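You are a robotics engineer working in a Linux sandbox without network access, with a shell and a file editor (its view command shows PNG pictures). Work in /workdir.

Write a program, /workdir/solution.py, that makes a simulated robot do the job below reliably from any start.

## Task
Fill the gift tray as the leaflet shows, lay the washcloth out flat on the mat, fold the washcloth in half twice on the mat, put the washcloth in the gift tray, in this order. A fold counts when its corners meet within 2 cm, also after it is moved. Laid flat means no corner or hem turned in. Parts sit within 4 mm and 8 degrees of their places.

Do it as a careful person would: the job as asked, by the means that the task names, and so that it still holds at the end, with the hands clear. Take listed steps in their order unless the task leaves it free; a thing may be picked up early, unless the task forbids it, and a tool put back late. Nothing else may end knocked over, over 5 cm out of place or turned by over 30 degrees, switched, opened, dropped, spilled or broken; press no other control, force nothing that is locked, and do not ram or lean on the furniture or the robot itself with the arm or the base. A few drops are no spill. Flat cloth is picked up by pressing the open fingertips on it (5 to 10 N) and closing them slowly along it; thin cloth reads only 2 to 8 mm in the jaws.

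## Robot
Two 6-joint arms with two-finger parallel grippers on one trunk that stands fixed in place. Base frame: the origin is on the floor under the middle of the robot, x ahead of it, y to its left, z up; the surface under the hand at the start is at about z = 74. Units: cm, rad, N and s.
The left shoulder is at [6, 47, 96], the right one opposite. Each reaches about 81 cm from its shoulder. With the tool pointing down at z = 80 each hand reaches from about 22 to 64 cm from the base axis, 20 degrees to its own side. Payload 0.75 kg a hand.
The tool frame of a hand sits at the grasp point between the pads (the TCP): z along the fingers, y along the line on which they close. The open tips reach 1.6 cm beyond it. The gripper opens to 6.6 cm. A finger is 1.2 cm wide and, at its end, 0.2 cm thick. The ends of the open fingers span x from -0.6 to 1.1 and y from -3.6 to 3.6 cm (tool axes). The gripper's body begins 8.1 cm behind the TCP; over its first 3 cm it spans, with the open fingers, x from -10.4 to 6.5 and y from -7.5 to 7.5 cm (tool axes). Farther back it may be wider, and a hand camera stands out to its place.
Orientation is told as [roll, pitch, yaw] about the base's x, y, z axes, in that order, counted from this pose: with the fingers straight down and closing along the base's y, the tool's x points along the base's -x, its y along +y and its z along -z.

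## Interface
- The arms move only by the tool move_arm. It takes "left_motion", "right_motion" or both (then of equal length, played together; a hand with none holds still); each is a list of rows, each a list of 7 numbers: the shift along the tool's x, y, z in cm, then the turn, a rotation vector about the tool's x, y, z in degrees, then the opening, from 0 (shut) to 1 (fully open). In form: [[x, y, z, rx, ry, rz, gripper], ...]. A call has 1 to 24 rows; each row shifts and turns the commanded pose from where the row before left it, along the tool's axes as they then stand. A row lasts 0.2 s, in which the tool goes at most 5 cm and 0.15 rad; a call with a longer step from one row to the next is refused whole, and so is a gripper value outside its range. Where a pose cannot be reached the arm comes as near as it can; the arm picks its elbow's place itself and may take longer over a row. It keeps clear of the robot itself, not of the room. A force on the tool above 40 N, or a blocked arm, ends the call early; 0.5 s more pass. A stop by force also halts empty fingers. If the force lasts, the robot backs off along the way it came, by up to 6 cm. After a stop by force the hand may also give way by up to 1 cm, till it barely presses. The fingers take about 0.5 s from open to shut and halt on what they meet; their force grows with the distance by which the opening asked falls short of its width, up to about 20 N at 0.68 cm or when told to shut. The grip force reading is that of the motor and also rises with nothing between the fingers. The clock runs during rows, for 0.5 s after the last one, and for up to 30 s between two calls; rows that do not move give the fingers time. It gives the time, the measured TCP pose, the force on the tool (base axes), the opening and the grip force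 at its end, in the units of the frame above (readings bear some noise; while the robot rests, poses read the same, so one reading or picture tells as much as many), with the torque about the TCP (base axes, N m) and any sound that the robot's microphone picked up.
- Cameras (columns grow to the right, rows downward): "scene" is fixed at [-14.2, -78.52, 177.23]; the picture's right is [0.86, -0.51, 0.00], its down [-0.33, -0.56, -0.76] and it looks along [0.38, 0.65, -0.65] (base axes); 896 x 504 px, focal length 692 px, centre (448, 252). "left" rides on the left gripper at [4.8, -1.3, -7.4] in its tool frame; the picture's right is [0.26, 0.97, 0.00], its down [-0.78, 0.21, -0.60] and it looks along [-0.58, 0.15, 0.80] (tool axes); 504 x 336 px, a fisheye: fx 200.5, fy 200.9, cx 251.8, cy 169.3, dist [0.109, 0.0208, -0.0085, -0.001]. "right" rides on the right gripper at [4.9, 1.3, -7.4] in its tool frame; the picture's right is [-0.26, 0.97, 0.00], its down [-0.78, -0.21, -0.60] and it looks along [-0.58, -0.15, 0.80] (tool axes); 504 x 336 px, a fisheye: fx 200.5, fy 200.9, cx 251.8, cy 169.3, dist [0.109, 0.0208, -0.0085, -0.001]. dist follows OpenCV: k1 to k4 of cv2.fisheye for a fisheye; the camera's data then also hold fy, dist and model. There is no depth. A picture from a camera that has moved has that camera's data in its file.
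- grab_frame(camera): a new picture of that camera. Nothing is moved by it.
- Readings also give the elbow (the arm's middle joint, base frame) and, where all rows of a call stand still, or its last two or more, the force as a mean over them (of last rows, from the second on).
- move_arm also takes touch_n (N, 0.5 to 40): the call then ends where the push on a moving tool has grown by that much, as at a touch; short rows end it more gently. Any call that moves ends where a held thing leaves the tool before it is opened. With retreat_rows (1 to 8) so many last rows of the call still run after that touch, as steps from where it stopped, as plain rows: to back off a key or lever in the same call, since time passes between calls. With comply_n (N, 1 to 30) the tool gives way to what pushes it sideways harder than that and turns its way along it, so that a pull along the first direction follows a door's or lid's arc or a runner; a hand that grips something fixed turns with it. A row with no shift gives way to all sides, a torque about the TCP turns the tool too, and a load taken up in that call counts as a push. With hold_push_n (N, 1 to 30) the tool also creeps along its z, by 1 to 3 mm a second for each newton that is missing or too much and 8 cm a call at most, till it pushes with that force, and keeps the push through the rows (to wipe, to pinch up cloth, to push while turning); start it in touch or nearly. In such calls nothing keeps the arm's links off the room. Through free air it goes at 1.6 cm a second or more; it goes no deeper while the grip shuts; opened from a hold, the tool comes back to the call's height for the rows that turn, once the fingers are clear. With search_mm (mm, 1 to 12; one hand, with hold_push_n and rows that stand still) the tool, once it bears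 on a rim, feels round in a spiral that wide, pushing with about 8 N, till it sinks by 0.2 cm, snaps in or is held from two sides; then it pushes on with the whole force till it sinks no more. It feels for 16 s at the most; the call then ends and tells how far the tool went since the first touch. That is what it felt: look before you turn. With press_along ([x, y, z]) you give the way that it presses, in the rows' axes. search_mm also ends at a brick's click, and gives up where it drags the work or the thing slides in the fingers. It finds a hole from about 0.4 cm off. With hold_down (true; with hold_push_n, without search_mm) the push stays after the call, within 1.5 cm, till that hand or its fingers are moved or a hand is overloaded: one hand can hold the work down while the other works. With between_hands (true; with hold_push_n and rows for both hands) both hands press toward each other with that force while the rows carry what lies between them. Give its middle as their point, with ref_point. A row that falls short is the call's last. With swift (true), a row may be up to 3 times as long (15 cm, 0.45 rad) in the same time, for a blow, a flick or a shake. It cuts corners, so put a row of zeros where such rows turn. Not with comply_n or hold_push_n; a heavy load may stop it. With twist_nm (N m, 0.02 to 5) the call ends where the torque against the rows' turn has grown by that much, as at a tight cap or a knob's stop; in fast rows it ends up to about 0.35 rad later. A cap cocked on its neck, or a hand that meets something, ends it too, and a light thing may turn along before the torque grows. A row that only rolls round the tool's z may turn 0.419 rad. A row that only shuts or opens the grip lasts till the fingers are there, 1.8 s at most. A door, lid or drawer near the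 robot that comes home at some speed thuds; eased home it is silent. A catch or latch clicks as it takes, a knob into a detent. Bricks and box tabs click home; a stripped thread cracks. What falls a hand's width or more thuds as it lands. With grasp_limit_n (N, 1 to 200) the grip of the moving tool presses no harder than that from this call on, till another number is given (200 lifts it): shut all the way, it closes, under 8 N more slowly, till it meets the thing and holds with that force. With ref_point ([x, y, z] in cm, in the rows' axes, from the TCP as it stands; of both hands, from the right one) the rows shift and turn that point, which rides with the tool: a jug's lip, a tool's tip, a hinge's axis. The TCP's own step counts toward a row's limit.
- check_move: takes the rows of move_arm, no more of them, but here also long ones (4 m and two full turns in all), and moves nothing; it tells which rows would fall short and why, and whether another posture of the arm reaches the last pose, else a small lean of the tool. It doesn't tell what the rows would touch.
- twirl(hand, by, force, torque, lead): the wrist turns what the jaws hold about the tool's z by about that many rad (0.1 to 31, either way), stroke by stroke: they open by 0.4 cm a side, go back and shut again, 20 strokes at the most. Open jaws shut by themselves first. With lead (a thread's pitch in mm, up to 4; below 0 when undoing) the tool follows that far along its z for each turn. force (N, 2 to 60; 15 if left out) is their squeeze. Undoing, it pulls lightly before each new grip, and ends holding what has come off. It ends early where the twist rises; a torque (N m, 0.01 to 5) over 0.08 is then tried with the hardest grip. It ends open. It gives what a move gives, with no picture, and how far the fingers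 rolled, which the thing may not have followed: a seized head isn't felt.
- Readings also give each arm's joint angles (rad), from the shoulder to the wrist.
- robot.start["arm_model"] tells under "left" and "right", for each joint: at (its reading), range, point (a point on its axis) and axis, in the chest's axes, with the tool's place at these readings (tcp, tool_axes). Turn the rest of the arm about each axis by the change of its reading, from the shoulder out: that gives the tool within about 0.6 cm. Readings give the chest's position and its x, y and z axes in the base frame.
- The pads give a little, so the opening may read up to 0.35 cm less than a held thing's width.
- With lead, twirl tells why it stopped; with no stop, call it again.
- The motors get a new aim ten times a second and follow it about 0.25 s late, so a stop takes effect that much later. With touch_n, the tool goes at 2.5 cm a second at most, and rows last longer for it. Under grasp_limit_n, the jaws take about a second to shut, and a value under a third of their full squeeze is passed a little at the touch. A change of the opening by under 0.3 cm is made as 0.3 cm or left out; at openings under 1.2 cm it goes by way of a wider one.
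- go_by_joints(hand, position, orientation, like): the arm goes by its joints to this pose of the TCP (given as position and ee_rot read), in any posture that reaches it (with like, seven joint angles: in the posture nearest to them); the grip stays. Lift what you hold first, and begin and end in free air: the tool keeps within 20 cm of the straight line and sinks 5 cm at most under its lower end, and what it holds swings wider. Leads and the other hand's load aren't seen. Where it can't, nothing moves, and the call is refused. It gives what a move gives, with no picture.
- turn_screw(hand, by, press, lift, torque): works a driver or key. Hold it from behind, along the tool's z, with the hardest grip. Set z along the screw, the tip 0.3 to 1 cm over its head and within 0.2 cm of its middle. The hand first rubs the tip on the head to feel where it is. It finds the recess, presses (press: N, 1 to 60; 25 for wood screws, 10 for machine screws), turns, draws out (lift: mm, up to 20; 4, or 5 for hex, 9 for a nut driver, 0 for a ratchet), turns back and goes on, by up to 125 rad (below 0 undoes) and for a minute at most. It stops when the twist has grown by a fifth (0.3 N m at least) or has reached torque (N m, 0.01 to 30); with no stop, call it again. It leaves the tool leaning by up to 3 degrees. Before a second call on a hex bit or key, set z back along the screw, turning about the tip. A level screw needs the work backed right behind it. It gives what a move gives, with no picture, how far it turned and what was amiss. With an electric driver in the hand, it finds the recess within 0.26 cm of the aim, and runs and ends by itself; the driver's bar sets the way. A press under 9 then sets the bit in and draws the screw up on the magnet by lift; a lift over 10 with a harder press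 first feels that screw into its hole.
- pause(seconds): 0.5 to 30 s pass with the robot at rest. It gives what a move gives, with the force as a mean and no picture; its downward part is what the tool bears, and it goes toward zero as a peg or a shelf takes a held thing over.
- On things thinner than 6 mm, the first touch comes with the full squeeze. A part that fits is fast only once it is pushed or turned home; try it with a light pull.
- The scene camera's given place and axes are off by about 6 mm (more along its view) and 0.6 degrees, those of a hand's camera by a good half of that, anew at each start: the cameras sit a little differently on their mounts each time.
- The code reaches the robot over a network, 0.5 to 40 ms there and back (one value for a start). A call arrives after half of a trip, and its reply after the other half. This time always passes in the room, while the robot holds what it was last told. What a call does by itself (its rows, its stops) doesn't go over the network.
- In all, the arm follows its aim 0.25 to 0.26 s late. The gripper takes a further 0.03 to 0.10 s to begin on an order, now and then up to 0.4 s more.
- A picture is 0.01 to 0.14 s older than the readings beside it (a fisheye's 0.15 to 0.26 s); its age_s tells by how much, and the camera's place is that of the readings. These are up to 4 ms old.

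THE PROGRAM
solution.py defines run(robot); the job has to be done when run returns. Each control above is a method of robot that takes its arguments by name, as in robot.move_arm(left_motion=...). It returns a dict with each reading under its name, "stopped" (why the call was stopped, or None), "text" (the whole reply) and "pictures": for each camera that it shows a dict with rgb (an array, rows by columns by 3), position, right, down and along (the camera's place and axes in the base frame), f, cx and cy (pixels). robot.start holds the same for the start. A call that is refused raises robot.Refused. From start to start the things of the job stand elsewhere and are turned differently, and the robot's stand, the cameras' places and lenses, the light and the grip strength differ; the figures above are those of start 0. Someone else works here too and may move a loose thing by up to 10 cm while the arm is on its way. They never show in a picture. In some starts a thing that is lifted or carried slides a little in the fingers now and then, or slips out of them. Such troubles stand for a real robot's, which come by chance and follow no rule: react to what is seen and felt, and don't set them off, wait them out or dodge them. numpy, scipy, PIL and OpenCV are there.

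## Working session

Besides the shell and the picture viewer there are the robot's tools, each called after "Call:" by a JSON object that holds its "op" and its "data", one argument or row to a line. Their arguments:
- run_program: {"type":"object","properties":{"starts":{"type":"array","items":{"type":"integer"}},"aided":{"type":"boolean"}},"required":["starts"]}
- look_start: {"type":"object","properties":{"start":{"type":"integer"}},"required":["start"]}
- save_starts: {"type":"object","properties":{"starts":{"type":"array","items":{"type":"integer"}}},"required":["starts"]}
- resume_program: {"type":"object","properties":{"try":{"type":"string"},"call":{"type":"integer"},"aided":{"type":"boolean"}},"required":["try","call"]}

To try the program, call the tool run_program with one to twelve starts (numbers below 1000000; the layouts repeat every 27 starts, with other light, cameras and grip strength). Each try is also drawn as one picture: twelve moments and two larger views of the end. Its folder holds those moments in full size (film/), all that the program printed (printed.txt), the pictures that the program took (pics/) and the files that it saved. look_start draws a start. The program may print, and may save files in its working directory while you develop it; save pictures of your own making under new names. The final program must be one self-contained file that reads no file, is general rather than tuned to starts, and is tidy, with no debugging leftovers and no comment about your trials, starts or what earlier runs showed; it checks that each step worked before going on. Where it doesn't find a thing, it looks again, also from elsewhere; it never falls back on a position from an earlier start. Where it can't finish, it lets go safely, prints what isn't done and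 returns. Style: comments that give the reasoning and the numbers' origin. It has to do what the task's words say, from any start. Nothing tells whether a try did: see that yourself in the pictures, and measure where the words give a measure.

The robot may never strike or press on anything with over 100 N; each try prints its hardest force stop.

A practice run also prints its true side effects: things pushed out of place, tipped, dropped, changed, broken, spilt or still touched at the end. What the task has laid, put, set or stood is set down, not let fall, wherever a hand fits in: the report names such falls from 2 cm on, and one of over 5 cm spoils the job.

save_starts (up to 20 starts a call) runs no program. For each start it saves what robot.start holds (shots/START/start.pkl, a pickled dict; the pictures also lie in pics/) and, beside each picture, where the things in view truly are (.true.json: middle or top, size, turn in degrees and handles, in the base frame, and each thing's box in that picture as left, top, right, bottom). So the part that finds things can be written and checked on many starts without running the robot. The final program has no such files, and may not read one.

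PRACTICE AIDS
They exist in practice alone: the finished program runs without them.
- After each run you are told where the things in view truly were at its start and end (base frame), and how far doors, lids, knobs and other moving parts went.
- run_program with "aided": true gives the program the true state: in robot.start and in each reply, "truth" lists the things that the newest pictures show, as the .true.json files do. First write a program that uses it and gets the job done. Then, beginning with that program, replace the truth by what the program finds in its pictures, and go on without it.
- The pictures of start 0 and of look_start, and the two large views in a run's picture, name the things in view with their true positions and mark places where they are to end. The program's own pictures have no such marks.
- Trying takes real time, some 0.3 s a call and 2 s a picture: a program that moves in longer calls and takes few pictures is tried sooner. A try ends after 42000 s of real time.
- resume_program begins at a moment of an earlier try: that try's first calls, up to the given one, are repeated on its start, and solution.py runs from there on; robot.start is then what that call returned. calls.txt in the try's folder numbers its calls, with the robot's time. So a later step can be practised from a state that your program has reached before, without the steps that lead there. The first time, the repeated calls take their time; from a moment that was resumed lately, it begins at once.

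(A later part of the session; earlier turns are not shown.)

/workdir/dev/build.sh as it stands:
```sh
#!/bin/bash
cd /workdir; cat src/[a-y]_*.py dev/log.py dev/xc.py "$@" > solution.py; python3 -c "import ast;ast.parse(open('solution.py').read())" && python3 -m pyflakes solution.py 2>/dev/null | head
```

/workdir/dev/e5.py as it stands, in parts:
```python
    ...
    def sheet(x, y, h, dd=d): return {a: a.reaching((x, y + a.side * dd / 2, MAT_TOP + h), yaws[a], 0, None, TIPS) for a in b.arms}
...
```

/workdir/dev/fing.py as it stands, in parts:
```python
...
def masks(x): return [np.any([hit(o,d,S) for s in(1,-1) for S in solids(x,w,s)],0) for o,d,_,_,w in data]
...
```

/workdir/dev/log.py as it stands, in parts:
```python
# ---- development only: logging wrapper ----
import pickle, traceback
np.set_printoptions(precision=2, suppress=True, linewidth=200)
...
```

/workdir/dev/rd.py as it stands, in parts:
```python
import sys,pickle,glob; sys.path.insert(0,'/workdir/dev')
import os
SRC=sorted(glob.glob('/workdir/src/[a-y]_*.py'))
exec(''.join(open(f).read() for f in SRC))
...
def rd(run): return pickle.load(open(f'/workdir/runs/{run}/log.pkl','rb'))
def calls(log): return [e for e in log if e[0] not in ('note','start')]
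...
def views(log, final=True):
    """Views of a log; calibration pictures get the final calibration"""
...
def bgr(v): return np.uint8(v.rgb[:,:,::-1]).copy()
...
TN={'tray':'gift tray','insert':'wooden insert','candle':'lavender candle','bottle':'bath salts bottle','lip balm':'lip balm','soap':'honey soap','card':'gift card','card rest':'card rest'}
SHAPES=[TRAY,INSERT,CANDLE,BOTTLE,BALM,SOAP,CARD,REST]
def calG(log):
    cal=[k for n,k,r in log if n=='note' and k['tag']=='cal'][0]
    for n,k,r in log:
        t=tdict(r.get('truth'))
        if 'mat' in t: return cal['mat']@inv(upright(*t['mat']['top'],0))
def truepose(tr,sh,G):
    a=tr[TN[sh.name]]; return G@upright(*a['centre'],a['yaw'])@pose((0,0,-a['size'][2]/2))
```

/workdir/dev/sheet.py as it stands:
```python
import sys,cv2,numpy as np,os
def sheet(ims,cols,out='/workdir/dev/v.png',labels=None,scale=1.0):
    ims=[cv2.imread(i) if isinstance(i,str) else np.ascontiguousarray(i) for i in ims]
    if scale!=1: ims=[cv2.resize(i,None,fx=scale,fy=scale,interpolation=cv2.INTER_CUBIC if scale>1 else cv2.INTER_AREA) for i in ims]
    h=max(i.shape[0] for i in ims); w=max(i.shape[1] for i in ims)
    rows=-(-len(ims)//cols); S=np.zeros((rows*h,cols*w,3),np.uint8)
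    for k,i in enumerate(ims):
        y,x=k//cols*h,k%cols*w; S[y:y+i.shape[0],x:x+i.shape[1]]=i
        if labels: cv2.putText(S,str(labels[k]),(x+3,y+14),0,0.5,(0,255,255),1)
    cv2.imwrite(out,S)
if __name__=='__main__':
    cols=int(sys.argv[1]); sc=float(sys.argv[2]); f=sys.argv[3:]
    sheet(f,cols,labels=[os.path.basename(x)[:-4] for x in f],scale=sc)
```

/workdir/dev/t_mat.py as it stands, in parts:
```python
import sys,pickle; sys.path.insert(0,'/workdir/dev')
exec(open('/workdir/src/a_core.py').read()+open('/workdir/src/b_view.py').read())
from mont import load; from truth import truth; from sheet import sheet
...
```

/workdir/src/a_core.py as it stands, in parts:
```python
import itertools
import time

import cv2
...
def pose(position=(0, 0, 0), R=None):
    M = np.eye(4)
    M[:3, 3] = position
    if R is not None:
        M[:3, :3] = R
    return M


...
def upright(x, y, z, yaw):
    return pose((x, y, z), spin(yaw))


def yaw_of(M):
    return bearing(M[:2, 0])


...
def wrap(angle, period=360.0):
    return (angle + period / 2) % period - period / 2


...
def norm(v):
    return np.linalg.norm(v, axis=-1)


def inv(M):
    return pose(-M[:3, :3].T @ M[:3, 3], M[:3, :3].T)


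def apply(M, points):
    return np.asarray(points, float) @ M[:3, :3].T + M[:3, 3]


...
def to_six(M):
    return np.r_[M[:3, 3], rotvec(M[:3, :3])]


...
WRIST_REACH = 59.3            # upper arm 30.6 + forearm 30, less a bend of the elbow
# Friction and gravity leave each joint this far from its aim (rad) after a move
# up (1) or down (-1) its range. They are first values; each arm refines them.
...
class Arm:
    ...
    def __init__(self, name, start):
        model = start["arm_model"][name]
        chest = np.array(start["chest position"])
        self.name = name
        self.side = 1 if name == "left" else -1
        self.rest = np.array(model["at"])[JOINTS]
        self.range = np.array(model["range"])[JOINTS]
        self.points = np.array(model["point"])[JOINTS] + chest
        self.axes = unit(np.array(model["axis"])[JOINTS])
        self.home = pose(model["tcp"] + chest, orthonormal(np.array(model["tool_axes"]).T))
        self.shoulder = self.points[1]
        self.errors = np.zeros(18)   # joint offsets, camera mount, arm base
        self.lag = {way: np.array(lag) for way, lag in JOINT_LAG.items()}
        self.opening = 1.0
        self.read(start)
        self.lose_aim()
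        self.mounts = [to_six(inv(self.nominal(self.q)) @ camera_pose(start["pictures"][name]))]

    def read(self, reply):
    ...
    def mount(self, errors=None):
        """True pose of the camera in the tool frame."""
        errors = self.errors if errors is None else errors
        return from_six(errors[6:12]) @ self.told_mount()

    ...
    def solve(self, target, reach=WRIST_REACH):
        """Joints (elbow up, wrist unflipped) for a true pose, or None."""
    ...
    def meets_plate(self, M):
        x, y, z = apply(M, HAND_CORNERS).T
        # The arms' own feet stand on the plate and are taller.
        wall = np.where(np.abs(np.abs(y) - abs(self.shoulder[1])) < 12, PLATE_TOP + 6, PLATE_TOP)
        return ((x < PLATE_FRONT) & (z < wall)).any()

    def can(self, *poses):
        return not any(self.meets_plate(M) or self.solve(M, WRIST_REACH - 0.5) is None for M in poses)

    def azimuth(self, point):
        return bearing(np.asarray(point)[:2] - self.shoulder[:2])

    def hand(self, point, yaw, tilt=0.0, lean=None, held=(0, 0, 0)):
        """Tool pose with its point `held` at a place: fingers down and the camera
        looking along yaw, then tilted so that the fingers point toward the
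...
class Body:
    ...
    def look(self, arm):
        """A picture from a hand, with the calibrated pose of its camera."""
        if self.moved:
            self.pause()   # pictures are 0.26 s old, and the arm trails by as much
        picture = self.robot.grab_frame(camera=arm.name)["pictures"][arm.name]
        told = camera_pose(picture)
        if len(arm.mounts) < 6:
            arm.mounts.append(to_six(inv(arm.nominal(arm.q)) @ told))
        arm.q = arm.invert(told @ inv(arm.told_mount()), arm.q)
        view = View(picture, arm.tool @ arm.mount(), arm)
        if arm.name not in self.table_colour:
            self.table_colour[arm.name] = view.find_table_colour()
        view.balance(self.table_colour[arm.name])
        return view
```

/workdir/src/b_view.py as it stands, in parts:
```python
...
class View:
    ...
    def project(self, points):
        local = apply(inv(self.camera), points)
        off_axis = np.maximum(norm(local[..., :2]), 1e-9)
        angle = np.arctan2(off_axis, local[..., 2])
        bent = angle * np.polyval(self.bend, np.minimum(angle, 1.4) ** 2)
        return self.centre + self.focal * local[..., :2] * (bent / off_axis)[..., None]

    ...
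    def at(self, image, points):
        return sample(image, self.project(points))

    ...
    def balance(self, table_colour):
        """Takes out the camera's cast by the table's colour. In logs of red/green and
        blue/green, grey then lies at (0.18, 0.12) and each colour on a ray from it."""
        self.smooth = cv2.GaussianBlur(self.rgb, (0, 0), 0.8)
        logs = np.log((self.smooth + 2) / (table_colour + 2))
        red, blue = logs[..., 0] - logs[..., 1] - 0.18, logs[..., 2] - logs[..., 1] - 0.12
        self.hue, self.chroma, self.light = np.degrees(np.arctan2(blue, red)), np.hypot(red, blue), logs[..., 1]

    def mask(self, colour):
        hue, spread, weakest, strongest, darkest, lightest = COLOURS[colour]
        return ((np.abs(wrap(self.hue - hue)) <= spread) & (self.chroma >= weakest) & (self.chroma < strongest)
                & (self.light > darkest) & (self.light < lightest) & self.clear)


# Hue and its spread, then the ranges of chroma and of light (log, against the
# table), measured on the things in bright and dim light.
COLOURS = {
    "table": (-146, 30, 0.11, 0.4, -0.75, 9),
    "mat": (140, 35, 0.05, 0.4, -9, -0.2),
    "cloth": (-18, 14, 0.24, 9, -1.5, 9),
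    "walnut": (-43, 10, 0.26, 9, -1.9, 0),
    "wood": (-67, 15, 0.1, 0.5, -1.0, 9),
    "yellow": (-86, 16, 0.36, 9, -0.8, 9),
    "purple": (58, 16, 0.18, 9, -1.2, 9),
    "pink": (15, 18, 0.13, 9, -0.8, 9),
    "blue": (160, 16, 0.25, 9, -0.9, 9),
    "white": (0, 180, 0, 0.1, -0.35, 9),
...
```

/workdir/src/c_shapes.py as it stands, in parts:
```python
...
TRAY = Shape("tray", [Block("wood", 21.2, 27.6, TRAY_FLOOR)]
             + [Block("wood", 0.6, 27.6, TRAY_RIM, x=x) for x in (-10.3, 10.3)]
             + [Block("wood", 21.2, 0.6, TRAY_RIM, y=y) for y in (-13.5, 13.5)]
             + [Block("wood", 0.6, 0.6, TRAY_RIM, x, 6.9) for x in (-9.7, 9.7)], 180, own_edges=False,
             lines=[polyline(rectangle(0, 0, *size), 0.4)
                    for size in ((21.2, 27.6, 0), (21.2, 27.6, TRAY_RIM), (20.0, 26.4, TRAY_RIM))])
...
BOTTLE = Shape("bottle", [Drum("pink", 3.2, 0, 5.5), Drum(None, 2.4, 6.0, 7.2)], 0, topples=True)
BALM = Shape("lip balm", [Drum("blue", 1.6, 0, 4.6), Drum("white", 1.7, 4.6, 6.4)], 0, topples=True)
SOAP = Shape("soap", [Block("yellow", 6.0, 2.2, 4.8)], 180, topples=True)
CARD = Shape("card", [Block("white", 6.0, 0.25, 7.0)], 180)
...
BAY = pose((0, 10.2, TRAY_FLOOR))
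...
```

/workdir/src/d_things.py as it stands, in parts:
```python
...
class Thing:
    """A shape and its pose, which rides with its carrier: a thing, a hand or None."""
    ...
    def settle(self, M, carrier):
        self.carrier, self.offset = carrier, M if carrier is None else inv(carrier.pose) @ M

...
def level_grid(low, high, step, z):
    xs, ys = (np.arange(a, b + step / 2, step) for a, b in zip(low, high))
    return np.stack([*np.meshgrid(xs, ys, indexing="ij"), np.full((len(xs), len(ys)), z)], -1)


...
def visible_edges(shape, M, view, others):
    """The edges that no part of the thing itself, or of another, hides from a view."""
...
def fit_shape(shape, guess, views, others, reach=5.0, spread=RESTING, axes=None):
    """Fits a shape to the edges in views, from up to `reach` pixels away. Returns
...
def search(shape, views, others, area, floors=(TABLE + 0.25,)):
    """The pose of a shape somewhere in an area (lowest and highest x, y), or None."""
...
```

View /workdir/dev/v.png

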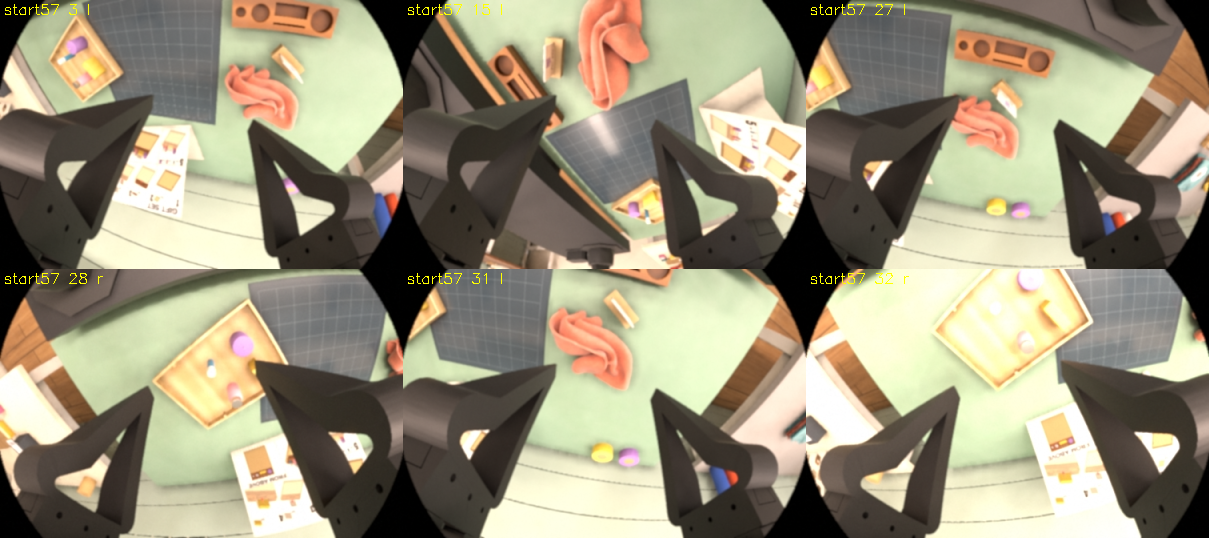

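```bash
cd /workdir && python3 - <<'E'
exec(open('/workdir/dev/rd.py').read())
rows=[]
for run in sorted(os.listdir('runs')):
    if not os.path.exists(f'runs/{run}/log.pkl') or run<'006': continue
    for i,(nm,k,r) in enumerate(calls(rd(run))):
        if nm=='move_arm':
            for h in ('left','right'):
                q=r[h+'_joint angles']
                if h+'_motion' in k and q[3]>2.45: rows.append((q[3],run,i+1,h,q,r[h+'_position']))
rows.sort(reverse=True); seen=set()
for r in rows:
    key=(r[1],r[2]//10)
    if key in seen: continue
    seen.add(key); print(r)
    if len(seen)>14: break
log=rd('010_start57'); V=views(log)
for v in V[:24]:
    print(v.n,v.arm.name,'clip',(v.rgb[v.clear]>=254).mean(0).round(2),'mask table',v.mask('table').mean().round(2),'wood',v.mask('wood').sum())
E
```

```text
(2.571, '010_start72', 86, 'right', [-0.483, -0.093, 0.0, 2.571, -0.003, 0.644, 0.374], [25.45, -57.27, 82.83])
(2.566, '010_start54', 114, 'left', [0.23, 0.007, 0.0, 2.566, 0.171, 0.576, -1.457], [27.31, 40.11, 80.8])
(2.562, '010_start54', 129, 'left', [0.215, 0.094, 0.0, 2.562, 0.204, 0.497, -1.489], [27.73, 40.28, 78.86])
(2.543, '010_start54', 99, 'left', [0.22, 0.113, 0.0, 2.543, 0.211, 0.482, -1.501], [28.62, 39.98, 78.75])
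(2.541, '010_start54', 100, 'left', [0.204, 0.01, 0.0, 2.541, 0.18, 0.592, -1.477], [28.18, 40.37, 81.09])
(2.538, '010_start54', 85, 'left', [0.222, 0.115, 0.0, 2.538, 0.204, 0.476, -1.499], [28.88, 39.93, 78.78])
(2.529, '010_start54', 79, 'left', [0.209, -0.002, 0.0, 2.529, 0.157, 0.611, -1.438], [28.51, 40.38, 81.6])
(2.519, '009_start2', 55, 'left', [0.459, 0.161, 0.0, 2.519, -0.073, 0.45, -1.14], [28.12, 36.76, 77.87])
(2.503, '009_start2', 48, 'left', [0.473, 0.044, 0.0, 2.503, -0.096, 0.593, -1.11], [27.97, 36.94, 80.93])
(2.473, '010_start72', 55, 'left', [0.531, 0.155, 0.0, 2.473, 0.003, 0.51, -0.918], [27.87, 34.13, 78.62])
3 left clip [0.16 0.07 0.02] mask table 0.25 wood 4829
4 right clip [0.43 0.43 0.07] mask table 0.2 wood 3457
7 left clip [0.11 0.05 0.02] mask table 0.21 wood 2841
8 right clip [0.39 0.32 0.06] mask table 0.17 wood 5852
11 left clip [0.21 0.08 0.  ] mask table 0.1 wood 6157
12 right clip [0.36 0.28 0.13] mask table 0.08 wood 4395
15 left clip [0.14 0.05 0.01] mask table 0.22 wood 5165
16 right clip [0.36 0.33 0.08] mask table 0.22 wood 7667
19 left clip [0.11 0.03 0.  ] mask table 0.22 wood 3774
20 right clip [0.26 0.15 0.03] mask table 0.22 wood 4667
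23 left clip [0.24 0.18 0.02] mask table 0.28 wood 3069
24 right clip [0.36 0.28 0.06] mask table 0.21 wood 4493
27 left clip [0.07 0.   0.  ] mask table 0.22 wood 5529
28 right clip [0.18 0.07 0.01] mask table 0.21 wood 7262
31 left clip [0.13 0.1  0.  ] mask table 0.31 wood 4093
32 right clip [0.45 0.47 0.06] mask table 0.28 wood 4361
35 left clip [0.14 0.02 0.  ] mask table 0.35 wood 1734
36 right clip [0.26 0.2  0.04] mask table 0.31 wood 4275
39 left clip [0.06 0.   0.  ] mask table 0.22 wood 5404
40 right clip [0.2  0.12 0.03] mask table 0.22 wood 5877
43 left clip [0.1  0.02 0.  ] mask table 0.31 wood 3841
44 right clip [0.25 0.14 0.03] mask table 0.28 wood 7416
47 left clip [0.07 0.02 0.  ] mask table 0.35 wood 1777
48 right clip [0.26 0.19 0.04] mask table 0.31 wood 4359
```

```bash
cd /workdir && python3 - <<'E'
exec(open('/workdir/dev/rd.py').read())
log=rd('010_start57'); V=views(log); G=calG(log)
tr=V[17].truth
T=truepose(tr,TRAY,G)
g=apply(T,level_grid((-9,3),(9,12),1.0,0.5).reshape(-1,3))
tab=level_grid((40,-60),(55,-50),1.0,74).reshape(-1,3)
for v in V[:24]:
    if v.arm.name!='right': continue
    ok=v.at(v.clear,g)>.9
    ok2=v.at(v.clear,tab)>.9
    if ok.sum()>20: print(v.n,'tray rgb',np.median(v.at(v.rgb,g)[ok],0),'hue',np.median(v.at(v.hue,g)[ok]).round(),'chroma',np.median(v.at(v.chroma,g)[ok]).round(2),'light',np.median(v.at(v.light,g)[ok]).round(2), 'table',np.median(v.at(v.rgb,tab)[ok2],0) if ok2.any() else None)
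print([k['colour'] for n,k,r in log if n=='note' and k['tag']=='view'][:2])
E
```

```text
4 tray rgb [255.   254.73 187.48] hue -120.0 chroma 0.22 light 0.01 table [239.08 253.77 200.62]
8 tray rgb [254.9  254.69 207.84] hue -124.0 chroma 0.16 light 0.01 table [254.02 254.9  213.92]
16 tray rgb [254.95 254.67 202.55] hue -132.0 chroma 0.17 light 0.01 table None
20 tray rgb [255.   254.02 175.05] hue -114.0 chroma 0.26 light 0.01 table [208.84 222.27 173.68]
24 tray rgb [254.94 254.44 180.86] hue -117.0 chroma 0.25 light 0.01 table [231.94 246.7  194.59]
28 tray rgb [254.96 236.92 162.07] hue -100.0 chroma 0.28 light -0.06 table [204.73 217.13 170.32]
32 tray rgb [254.98 254.78 200.95] hue -127.0 chroma 0.17 light 0.01 table [238.61 252.38 199.85]
36 tray rgb [254.98 254.64 194.19] hue -126.0 chroma 0.19 light 0.01 table [226.33 239.59 189.47]
40 tray rgb [254.83 251.42 173.18] hue -112.0 chroma 0.26 light -0.01 table [217.75 230.82 182.09]
44 tray rgb [254.94 251.72 174.41] hue -113.0 chroma 0.26 light -0.0 table [206.21 219.04 172.31]
48 tray rgb [255.   254.61 194.63] hue -127.0 chroma 0.2 light 0.01 table [224.29 237.75 187.89]
[array([217.76, 230.32, 186.24], dtype=float32), array([237.32, 252.4 , 200.2 ], dtype=float32)]
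```

```bash
cd /workdir && python3 - <<'E'
import re
p='src/b_view.py'; s=open(p).read()
a=s.index("        self.smooth = cv2.GaussianBlur(self.rgb, (0, 0), 0.8)"); b=s.index("# Hue and its spread")
s=s[:a]+'''        self.smooth = cv2.GaussianBlur(self.rgb, (0, 0), 0.8)
        logs = np.log((self.smooth + 2) / (table_colour + 2))
        red, blue = logs[..., 0] - logs[..., 1] - 0.18, logs[..., 2] - logs[..., 1] - 0.12
        # In a bright picture red is the first to clip; it may then be up to 30 % higher.
        red = red + np.log([1.0, 1.15, 1.3], dtype=np.float32)[:, None, None] * (self.smooth[..., 0] > 250)
        self.hue, self.chroma, self.light = np.degrees(np.arctan2(blue, red)), np.hypot(red, blue), logs[..., 1]
        self.masks = {}

    def mask(self, colour):
        if colour not in self.masks:
            hue, spread, weakest, strongest, darkest, lightest = COLOURS[colour]
            fits = (np.abs(wrap(self.hue - hue)) <= spread) & (self.chroma >= weakest) & (self.chroma < strongest)
            self.masks[colour] = fits.any(0) & (self.light > darkest) & (self.light < lightest) & self.clear
        return self.masks[colour]

    def moved_to(self, tool):
        """This picture's frame at another pose of the hand, to foresee what it would show."""
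        view = copy.copy(self)
        view.tool, view.camera = tool, tool @ self.arm.mount()
        return view


'''+s[b:]
open(p,'w').write(s)
p='src/a_core.py'; s=open(p).read()
s=s.replace("import itertools\nimport time\n","import copy\nimport itertools\n")
s=s.replace('''    def can(self, *poses):
        return not any(self.meets_plate(M) or self.solve(M, WRIST_REACH - 0.5) is None for M in poses)
''','''    def can(self, *poses):
        """Whether the arm reaches all these poses with some room to spare."""
        for M in poses:
            q = None if self.meets_plate(M) else self.solve(M, WRIST_REACH - 0.5)
            if q is None or q[2] > ELBOW_LIMIT:
                return False
        return True
''')
s=s.replace('''# Friction and gravity leave''','''ELBOW_LIMIT = 2.47            # the arm silently stays short of bends over about 2.53 rad
# Friction and gravity leave''')
s=s.replace('''        view.balance(self.table_colour[arm.name])
        return view''','''        view.balance(self.table_colour[arm.name])
        arm.view = view
        return view''')
s=s.replace("        self.opening = 1.0\n        self.read(start)","        self.opening, self.view = 1.0, None\n        self.read(start)")
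open(p,'w').write(s)
p='dev/log.py'; s=open(p).read()
s=s.replace("import pickle, traceback","import pickle, traceback, time")
open(p,'w').write(s)
p='dev/rd.py'; s=open(p).read()
s=s.replace("import os\n","import os,time\n")
open(p,'w').write(s)
E
cat > dev/t_find.py <<'E'
exec(open('/workdir/dev/rd.py').read())
runs=sys.argv[1:] or [r for r in sorted(os.listdir('/workdir/runs')) if r>'009']
for run in runs:
    log=rd(run); G=calG(log); V=views(log); n0=[k['n'] for n,k,r in log if n=='note' and k['tag']=='cal'][0]
    nc=sum(v.n<=n0 for v in V); tr=V[nc+5].truth; V=V[nc:nc+6]+V[:nc]; o=[]
    for sh in SHAPES:
        if sh is CARD or TN[sh.name] not in tr: continue
        t0=time.time(); search.last=(0,0); M=search(sh,V,[],((19,-66),(66,58))); T=truepose(tr,sh,G)
        if M is None: o.append(f'{sh.name[:4]} NONE {np.round(search.last,2)}'); continue
        e=apply(M,sh.middle)-apply(T,sh.middle); a=wrap(yaw_of(M)-yaw_of(T),sh.period) if sh.period else 0
        o.append(f'{sh.name[:4]} {norm(e[:2]):.1f},{e[2]:.1f} {a:.0f}d{"" if M[2,2]>.9 else " LYING"} {search.last[0]:.2f}')
    print(run[-7:],' | '.join(o))
E
python3 dev/t_find.py
```

```text
_start1 tray 0.1,-0.0 0d 1.54 | inse 0.0,-0.1 -0d 1.57 | cand 0.1,-0.3 0d 1.36 | bott 0.1,-0.1 0d 1.14 | lip  0.1,-0.1 0d 1.22 | soap 0.1,-0.2 0d 1.40 | card 0.0,-0.0 -0d 1.47
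start12 tray 0.1,-0.1 -0d 1.50 | inse 0.0,-0.1 0d 1.51 | cand 0.1,-0.1 0d 1.45 | bott 0.1,-0.1 0d 1.14 | lip  0.1,-0.2 0d 1.21 | soap 0.1,-0.2 0d 1.47 | card 0.1,-0.1 1d 1.26
_start2 tray 0.1,-0.1 0d 1.46 | inse 0.0,-0.0 0d 1.51 | cand 0.1,-0.2 0d 1.38 | bott 0.1,-0.2 0d 1.24 | lip  0.1,-0.2 0d 1.27 | soap 0.1,-0.3 1d 1.32 | card 0.0,-0.0 -0d 1.23
_start7 tray 0.1,-0.2 -0d 1.43 | inse 0.0,-0.1 0d 1.39 | cand 0.1,-0.2 0d 1.29 | bott NONE [0.7 0. ] | lip  0.1,-0.0 0d 0.98 | soap 0.1,-0.2 -0d 1.15 | card 0.0,-0.1 -1d 1.28
start54 tray 0.1,-0.1 -0d 1.59 | inse 0.0,-0.0 0d 1.50 | cand 0.1,-0.1 0d 1.40 | bott 0.1,-0.1 0d 1.19 | lip  0.1,-0.2 0d 1.18 | soap 0.1,-0.2 -0d 1.30 | card 0.1,-0.0 0d 1.36
start57 tray 0.1,-0.1 1d 0.98 | inse 0.1,0.0 -0d 1.51 | cand 0.1,-0.1 0d 1.26 | bott 0.2,-0.1 0d 0.98 | lip  NONE [0.75 0.  ] | soap NONE [0 0] | card 0.0,-0.0 0d 1.16
start60 tray 0.1,-0.0 0d 1.56 | inse 0.1,-0.1 -0d 1.61 | cand 0.1,-0.2 0d 1.47 | bott 0.1,-0.1 0d 1.19 | lip  0.1,-0.1 0d 1.21 | soap 0.1,-0.2 0d 1.30 | card 0.1,-0.0 -0d 1.30
start66 tray 0.1,-0.1 -0d 1.50 | inse 0.0,-0.1 0d 1.53 | cand 0.1,-0.1 0d 1.40 | bott 0.1,-0.1 0d 1.19 | lip  0.0,-0.2 0d 1.16 | soap 0.1,-0.3 1d 1.32 | card 0.1,-0.0 0d 1.15
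start72 tray 0.1,-0.1 -1d 1.44 | inse 0.1,0.0 0d 1.53 | cand 0.2,-0.1 0d 1.33 | bott 0.1,-0.2 0d 1.15 | lip  0.1,-0.1 0d 1.25 | soap 0.1,-0.3 -1d 1.21 | card 0.1,0.0 0d 1.37
start73 tray 0.1,-0.0 -0d 1.54 | inse 0.0,-0.1 0d 1.49 | cand 0.0,-0.1 0d 1.31 | bott 0.0,-0.1 0d 1.18 | lip  0.1,-0.1 0d 1.23 | soap 0.0,-0.1 0d 1.33 | card 48.7,0.1 -68d 1.08
start74 tray 0.1,0.0 0d 1.25 | inse 0.0,0.0 -0d 1.53 | cand 0.1,-0.1 0d 1.43 | bott 0.2,0.0 0d 1.20 | lip  0.1,-0.0 0d 1.15 | soap 0.2,-0.1 0d 1.28 | card 0.0,-0.0 -1d 1.33
start78 tray 0.1,-0.1 0d 1.35 | inse 0.1,-0.0 0d 1.51 | cand 0.4,-0.4 0d 1.46 | bott 0.2,-0.2 0d 1.24 | lip  0.2,-0.1 0d 1.25 | soap 0.2,-0.3 -1d 1.38 | card 0.0,-0.0 0d 1.24
```

```bash
cd /workdir && python3 - <<'E'
exec(open('/workdir/dev/rd.py').read())
for run,sh in (('010_start57',SOAP),('010_start57',BALM),('009_start7',BOTTLE)):
    log=rd(run); V=views(log); G=calG(log)
    tr=V[17].truth
    T=truepose(tr,sh,G); g=apply(T,[[0,0,sh.size[2]*(1 if sh is SOAP else .5)]]); ims=[]
    for v in V[:24]:
        if v.arm.name!='right' or v.at(v.clear,g)[0]<.9: continue
        print(run,sh.name,v.n,v.at(v.rgb,g)[0].round(),[ (int(v.at(h,g)[0]),round(float(v.at(c,g)[0]),2)) for h,c in zip(v.hue,v.chroma)],v.at(v.light,g)[0].round(2))
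        u=v.project(g)[0]; ims.append(cv2.resize(cv2.getRectSubPix(bgr(v),(60,40),tuple(map(float,u))),(504,336),interpolation=cv2.INTER_CUBIC))
    globals().setdefault('A',[]).extend(ims[-6:])
sheet(A,6,scale=0.4)
E
```

```text
010_start57 soap 4 [255. 255. 171.] [(-112, 0.31), (-85, 0.29), (-63, 0.32)] 0.01
010_start57 soap 8 [254. 254. 191.] [(-124, 0.21), (-83, 0.17), (-50, 0.23)] 0.01
010_start57 soap 16 [255. 255. 214.] [(-151, 0.13), (-71, 0.07), (-23, 0.16)] 0.01
010_start57 soap 20 [255. 255. 189.] [(-122, 0.22), (-84, 0.19), (-52, 0.24)] 0.01
010_start57 soap 24 [255. 255. 182.] [(-118, 0.25), (-84, 0.22), (-57, 0.26)] 0.01
010_start57 soap 32 [254. 254. 220.] [(-163, 0.12), (-58, 0.04), (-13, 0.15)] 0.01
010_start57 soap 44 [255. 255. 188.] [(-122, 0.22), (-83, 0.19), (-52, 0.24)] 0.01
010_start57 lip balm 4 [255. 255. 255.] [(138, 0.17), (81, 0.11), (38, 0.18)] 0.01
010_start57 lip balm 8 [141. 210. 236.] [(155, 0.53), (155, 0.53), (155, 0.53)] -0.17
010_start57 lip balm 16 [253. 219. 166.] [(-83, 0.15), (-53, 0.2), (-42, 0.27)] -0.14
010_start57 lip balm 20 [255. 241. 200.] [(-134, 0.09), (-41, 0.1), (-18, 0.21)] -0.05
010_start57 lip balm 24 [254. 255. 254.] [(139, 0.16), (79, 0.1), (36, 0.18)] 0.01
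010_start57 lip balm 28 [255. 253. 236.] [(158, 0.12), (127, 0.1), (117, 0.13)] -0.03
010_start57 lip balm 32 [254. 254. 254.] [(136, 0.16), (78, 0.11), (37, 0.18)] 0.01
010_start57 lip balm 40 [255. 255. 247.] [(147, 0.14), (97, 0.1), (66, 0.16)] -0.0
010_start57 lip balm 44 [255. 255. 255.] [(137, 0.16), (79, 0.11), (37, 0.18)] 0.01
009_start7 bottle 4 [255. 228. 249.] [(17, 0.23), (12, 0.32), (10, 0.4)] -0.04
009_start7 bottle 8 [254. 250. 254.] [(3, 0.12), (1, 0.26), (1, 0.39)] 0.07
009_start7 bottle 16 [254. 255. 255.] [(-5, 0.1), (-2, 0.23), (-1, 0.34)] 0.09
009_start7 bottle 20 [214. 207. 193.] [(-25, 0.16), (-25, 0.16), (-25, 0.16)] -0.11
009_start7 bottle 24 [251. 246. 244.] [(-10, 0.14), (-7, 0.25), (-5, 0.34)] 0.03
009_start7 bottle 28 [255. 250. 253.] [(0, 0.13), (0, 0.27), (0, 0.4)] 0.05
009_start7 bottle 32 [212. 193. 182.] [(-16, 0.2), (-16, 0.2), (-16, 0.2)] -0.15
009_start7 bottle 36 [196. 183. 161.] [(-34, 0.21), (-34, 0.21), (-34, 0.21)] -0.22
009_start7 bottle 39 [228. 174. 184.] [(7, 0.38), (7, 0.38), (7, 0.38)] -0.29
009_start7 bottle 50 [255. 255. 227.] [(-52, 0.17), (-38, 0.23), (-33, 0.3)] 0.08
```

View /workdir/dev/v.png

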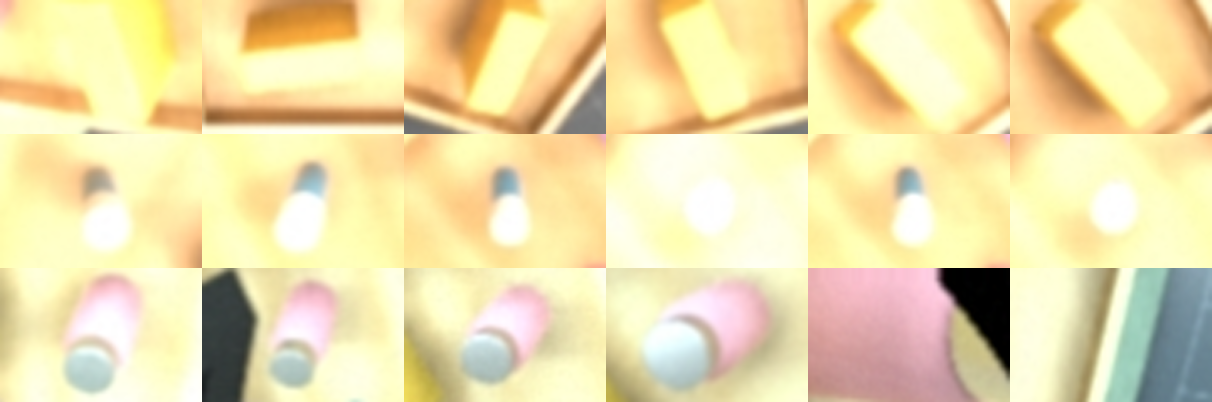

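```bash
cd /workdir && python3 - <<'E'
p='src/b_view.py'; s=open(p).read()
s=s.replace('''        red = red + np.log([1.0, 1.15, 1.3], dtype=np.float32)[:, None, None] * (self.smooth[..., 0] > 250)
''','''        clipped = (self.smooth[..., 0] > 250) & (self.smooth[..., 2] < 225)
        red = red + np.log([1.0, 1.15, 1.3], dtype=np.float32)[:, None, None] * clipped
''')
open(p,'w').write(s)
E
cat > dev/t_refit.py <<'E'
exec(open('/workdir/dev/rd.py').read())
rng=np.random.default_rng(0)
def fits(sh,P,v,others,starts):
    out=[]
    for reach,off in starts:
        out.append(fit_shape(sh,P@pose((*off,0)),[v],others,reach))
    return out
A=[(4,(0,0)),(10,(0,0)),(25,(0,0))]; B=[(4,o) for o in ((.5,0),(-.5,0),(0,.5),(0,-.5))]
for run in [r for r in sorted(os.listdir('/workdir/runs')) if r>'009']:
    log=rd(run); G=calG(log); V={v.n:v for v in views(log)}; done=set()
    for n,k,r in log:
        if n=='note' and k['tag']=='say' and k['text'].startswith('refit tray') and k['n'] in V and k['n'] not in done:
            done.add(k['n']); v=V[k['n']]; others=[]
            if len(done)>5: break
            for sh in SHAPES[1:]:
                if TN[sh.name] in v.truth: t=Thing(sh); t.settle(truepose(v.truth,sh,G),None); others.append(t)
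            T=truepose(v.truth,TRAY,G); ed=visible_edges(TRAY,T,v,others); o=[]
            for trial in range(3):
                P=T@upright(*rng.normal(0,.25,2),0,rng.normal(0,.7))
                F=fits(TRAY,P,v,others,[(9,(0,0))]+A+B)
                for sel in (F[:1],F[1:4],F[1:]):
                    M,sh_,c=max(sel,key=lambda f:f[1]); e=to_six(inv(T@BAY)@M@BAY); o.append(f'{norm(e[:2]):.2f}/{abs(np.degrees(e[5])):.1f}/{sh_:.2f}')
                o.append('|')
            print(run[-2:],k['n'],np.abs(ed[:,3:5]).sum(0).round(),' '.join(o))
E
python3 dev/t_refit.py
```

```text
t1 64 [0. 8.] 0.07/0.7/0.35 0.07/0.6/0.35 0.47/0.5/0.44 | 0.14/0.4/0.39 0.14/0.5/0.39 0.14/0.5/0.39 | 0.69/0.6/0.19 0.24/0.5/0.39 0.24/0.5/0.39 |
t1 97 [0. 9.] 0.25/0.8/0.33 0.24/0.8/0.33 0.24/0.8/0.33 | 0.60/0.2/0.18 0.59/0.4/0.19 0.06/0.2/0.33 | 0.16/0.2/0.32 0.16/0.2/0.32 0.16/0.2/0.32 |
t1 131 [1. 6.] 0.26/0.3/0.25 0.27/0.7/0.38 0.27/0.7/0.38 | 0.17/0.4/0.24 0.04/0.4/0.29 0.04/0.4/0.29 | 0.09/0.3/0.24 0.09/0.3/0.25 0.07/0.4/0.29 |
t1 165 [0. 6.] 0.60/0.4/0.10 0.52/0.1/0.15 0.12/0.6/0.18 | 0.50/0.2/0.17 0.49/0.2/0.17 0.54/0.1/0.19 | 0.09/0.6/0.20 0.08/0.6/0.20 0.08/0.6/0.20 |
t1 199 [0. 6.] 0.68/1.0/0.16 0.10/0.8/0.20 0.10/0.8/0.20 | 0.34/1.2/0.14 0.09/0.9/0.30 0.09/0.9/0.30 | 0.19/0.4/0.12 0.19/0.4/0.13 0.70/0.7/0.20 |
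12 39 [ 24. 137.] 0.58/0.1/0.69 0.10/0.1/0.76 0.10/0.1/0.76 | 1.05/0.2/0.62 0.09/0.1/0.79 0.09/0.1/0.79 | 0.10/0.1/0.76 0.10/0.1/0.76 0.10/0.1/0.76 |
12 78 [0. 4.] 0.12/0.2/0.31 0.12/0.2/0.31 0.15/0.9/0.33 | 0.68/1.2/0.25 0.68/1.2/0.25 0.29/0.8/0.31 | 0.32/0.8/0.29 0.32/0.9/0.33 0.32/0.9/0.33 |
t2 74 [50. 23.] 0.18/0.4/0.57 0.15/0.5/0.72 0.15/0.5/0.72 | 0.15/0.5/0.74 0.15/0.5/0.73 0.15/0.5/0.73 | 0.61/1.0/0.50 0.66/1.0/0.52 0.15/0.5/0.74 |
t2 88 [57. 39.] 0.43/0.1/0.78 0.43/0.1/0.76 0.14/0.4/0.81 | 0.47/0.1/0.68 0.36/0.1/0.67 0.43/0.1/0.71 | 0.14/0.4/0.81 0.14/0.4/0.81 0.14/0.4/0.81 |
t2 111 [20. 17.] 0.24/0.2/0.79 0.24/0.2/0.77 0.24/0.2/0.77 | 0.63/0.2/0.67 0.22/0.3/0.80 0.22/0.3/0.80 | 0.19/0.5/0.78 0.20/0.4/0.77 0.20/0.4/0.77 |
t2 123 [44. 19.] 0.19/0.4/0.80 0.18/0.4/0.80 0.18/0.4/0.80 | 0.18/0.4/0.80 0.13/0.4/0.81 0.13/0.4/0.81 | 0.50/2.7/0.66 0.49/0.4/0.80 0.49/0.4/0.80 |
t2 135 [69. 21.] 0.54/0.4/0.71 0.08/0.4/0.81 0.08/0.4/0.81 | 0.39/3.0/0.49 0.23/0.5/0.56 0.08/0.4/0.80 | 0.54/0.4/0.71 0.54/0.4/0.71 0.54/0.4/0.71 |
t7 39 [100.  34.] 0.25/0.1/0.78 0.17/0.1/0.79 0.25/0.1/0.79 | 0.25/0.1/0.78 0.14/0.2/0.86 0.14/0.2/0.86 | 0.24/0.1/0.77 0.12/0.2/0.88 0.12/0.2/0.88 |
t7 86 [18. 32.] 0.16/0.2/0.60 0.15/0.1/0.63 0.15/0.1/0.63 | 0.16/0.1/0.61 0.16/0.2/0.61 0.60/0.0/0.63 | 0.13/0.1/0.60 0.28/0.1/0.62 0.28/0.1/0.62 |
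t7 97 [20. 23.] 0.27/1.2/0.59 0.27/1.2/0.60 0.10/0.5/0.70 | 0.27/1.4/0.59 0.27/1.2/0.60 0.27/1.2/0.60 | 0.28/1.1/0.59 0.28/1.1/0.59 0.28/1.1/0.59 |
t7 109 [19. 63.] 0.40/0.6/0.77 0.57/0.7/0.56 0.41/0.3/0.73 | 0.20/0.0/0.68 0.41/0.4/0.69 0.41/0.4/0.69 | 0.19/0.0/0.69 0.40/0.5/0.77 0.40/0.5/0.77 |
t7 120 [20. 62.] 0.31/0.4/0.63 0.31/0.3/0.71 0.31/0.3/0.71 | 0.31/0.3/0.64 0.07/0.0/0.71 0.07/0.0/0.71 | 0.31/0.3/0.64 0.07/0.0/0.71 0.07/0.0/0.71 |
54 39 [ 16. 139.] 0.13/0.2/0.81 0.13/0.2/0.82 0.13/0.2/0.82 | 0.13/0.2/0.82 0.13/0.2/0.82 0.14/0.3/0.83 | 0.76/0.1/0.75 0.13/0.2/0.81 0.13/0.2/0.81 |
54 165 [0. 8.] 0.08/0.2/0.29 0.08/0.3/0.29 0.45/0.3/0.41 | 0.60/1.8/0.19 0.08/0.3/0.35 0.53/0.3/0.38 | 0.24/0.2/0.38 0.24/0.2/0.38 0.74/1.3/0.41 |
54 197 [50. 12.] 0.04/0.1/0.83 0.04/0.1/0.83 0.04/0.1/0.83 | 0.07/0.1/0.84 0.07/0.1/0.84 0.07/0.1/0.84 | 0.08/0.1/0.82 0.08/0.1/0.82 0.08/0.1/0.82 |
54 220 [87. 47.] 0.11/0.3/0.90 0.11/0.3/0.90 0.11/0.3/0.90 | 0.11/0.3/0.90 0.11/0.3/0.90 0.11/0.3/0.90 | 0.11/0.3/0.90 0.11/0.3/0.90 0.11/0.3/0.90 |
54 244 [ 0. 85.] 0.51/0.5/0.81 0.50/0.4/0.82 1.00/0.4/0.84 | 0.51/0.3/0.60 0.08/0.3/0.81 0.08/0.3/0.81 | 0.60/0.3/0.57 0.45/0.0/0.78 0.33/0.4/0.82 |
60 39 [82. 45.] 0.06/0.4/0.90 0.06/0.4/0.90 0.06/0.4/0.90 | 0.54/0.4/0.64 0.06/0.4/0.90 0.06/0.4/0.90 | 0.06/0.4/0.90 0.06/0.4/0.90 0.06/0.4/0.90 |
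60 82 [20. 21.] 0.67/1.0/0.47 0.27/0.2/0.60 0.18/0.6/0.73 | 0.41/0.1/0.62 0.41/0.0/0.65 0.41/0.0/0.65 | 0.28/0.4/0.62 0.28/0.5/0.63 0.37/0.4/0.65 |
60 93 [61. 33.] 0.49/2.7/0.58 0.12/0.1/0.88 0.12/0.1/0.88 | 0.99/2.5/0.61 0.77/0.1/0.69 0.13/0.1/0.88 | 0.12/0.1/0.87 0.14/0.1/0.88 0.14/0.1/0.88 |
60 115 [20. 12.] 0.39/0.1/0.62 0.38/0.3/0.68 0.28/0.3/0.68 | 0.31/0.5/0.66 0.31/0.4/0.67 0.18/0.4/0.75 | 0.64/0.7/0.47 0.45/0.4/0.61 0.41/0.2/0.70 |
66 39 [ 24. 190.] 0.17/0.2/0.79 0.17/0.2/0.79 0.17/0.2/0.79 | 0.18/0.2/0.79 0.14/0.2/0.79 0.14/0.2/0.79 | 0.15/0.2/0.78 0.15/0.2/0.78 0.13/0.2/0.78 |
66 80 [0. 5.] 0.46/0.0/0.29 0.46/0.0/0.29 0.46/0.0/0.29 | 0.75/1.6/0.07 0.65/0.1/0.29 0.65/0.1/0.29 | 0.15/0.6/0.29 0.15/0.6/0.29 0.15/0.6/0.29 |
72 88 [9. 6.] 0.34/0.2/0.42 0.35/0.2/0.42 0.35/0.2/0.42 | 0.34/0.3/0.42 0.34/0.4/0.42 0.34/0.4/0.42 | 0.64/1.7/0.31 0.64/1.8/0.31 0.67/0.5/0.33 |
73 39 [118.   7.] 0.04/0.1/0.90 0.05/0.1/0.90 0.05/0.1/0.90 | 0.05/0.1/0.90 0.05/0.1/0.90 0.05/0.1/0.90 | 0.05/0.1/0.90 0.05/0.1/0.90 0.05/0.1/0.90 |
73 92 [24.  5.] 0.66/0.0/0.14 0.28/1.6/0.33 0.64/1.3/0.37 | 0.32/1.4/0.45 0.32/1.4/0.47 0.10/0.0/0.50 | 0.10/0.0/0.50 0.10/0.0/0.50 0.10/0.0/0.50 |
78 39 [ 25. 182.] 0.16/0.0/0.78 0.17/0.0/0.79 0.17/0.0/0.79 | 0.14/0.1/0.75 0.15/0.1/0.76 0.15/0.1/0.76 | 0.13/0.1/0.75 0.14/0.1/0.76 0.14/0.1/0.76 |
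78 83 [18. 21.] 0.41/0.4/0.58 0.41/0.4/0.59 0.41/0.4/0.59 | 0.52/0.1/0.40 0.53/0.0/0.46 0.38/0.1/0.58 | 0.51/0.1/0.40 0.40/0.5/0.45 0.38/0.1/0.60 |
78 95 [53. 35.] 0.59/0.2/0.77 0.60/0.2/0.79 0.13/0.4/0.88 | 0.13/0.4/0.88 0.13/0.4/0.87 0.13/0.4/0.87 | 0.49/0.4/0.78 0.48/0.4/0.77 0.48/0.4/0.77 |
78 119 [20. 13.] 0.27/0.3/0.53 0.27/0.3/0.52 0.66/0.4/0.56 | 0.28/0.3/0.52 0.28/0.3/0.55 0.28/0.3/0.55 | 0.24/0.1/0.55 0.20/0.0/0.53 0.20/0.0/0.53 |
78 130 [19. 15.] 0.21/0.5/0.52 0.22/0.7/0.56 0.22/0.7/0.56 | 0.45/0.4/0.38 0.46/0.5/0.44 0.24/0.2/0.55 | 0.41/0.2/0.39 0.20/0.6/0.49 0.21/0.3/0.55 |
```

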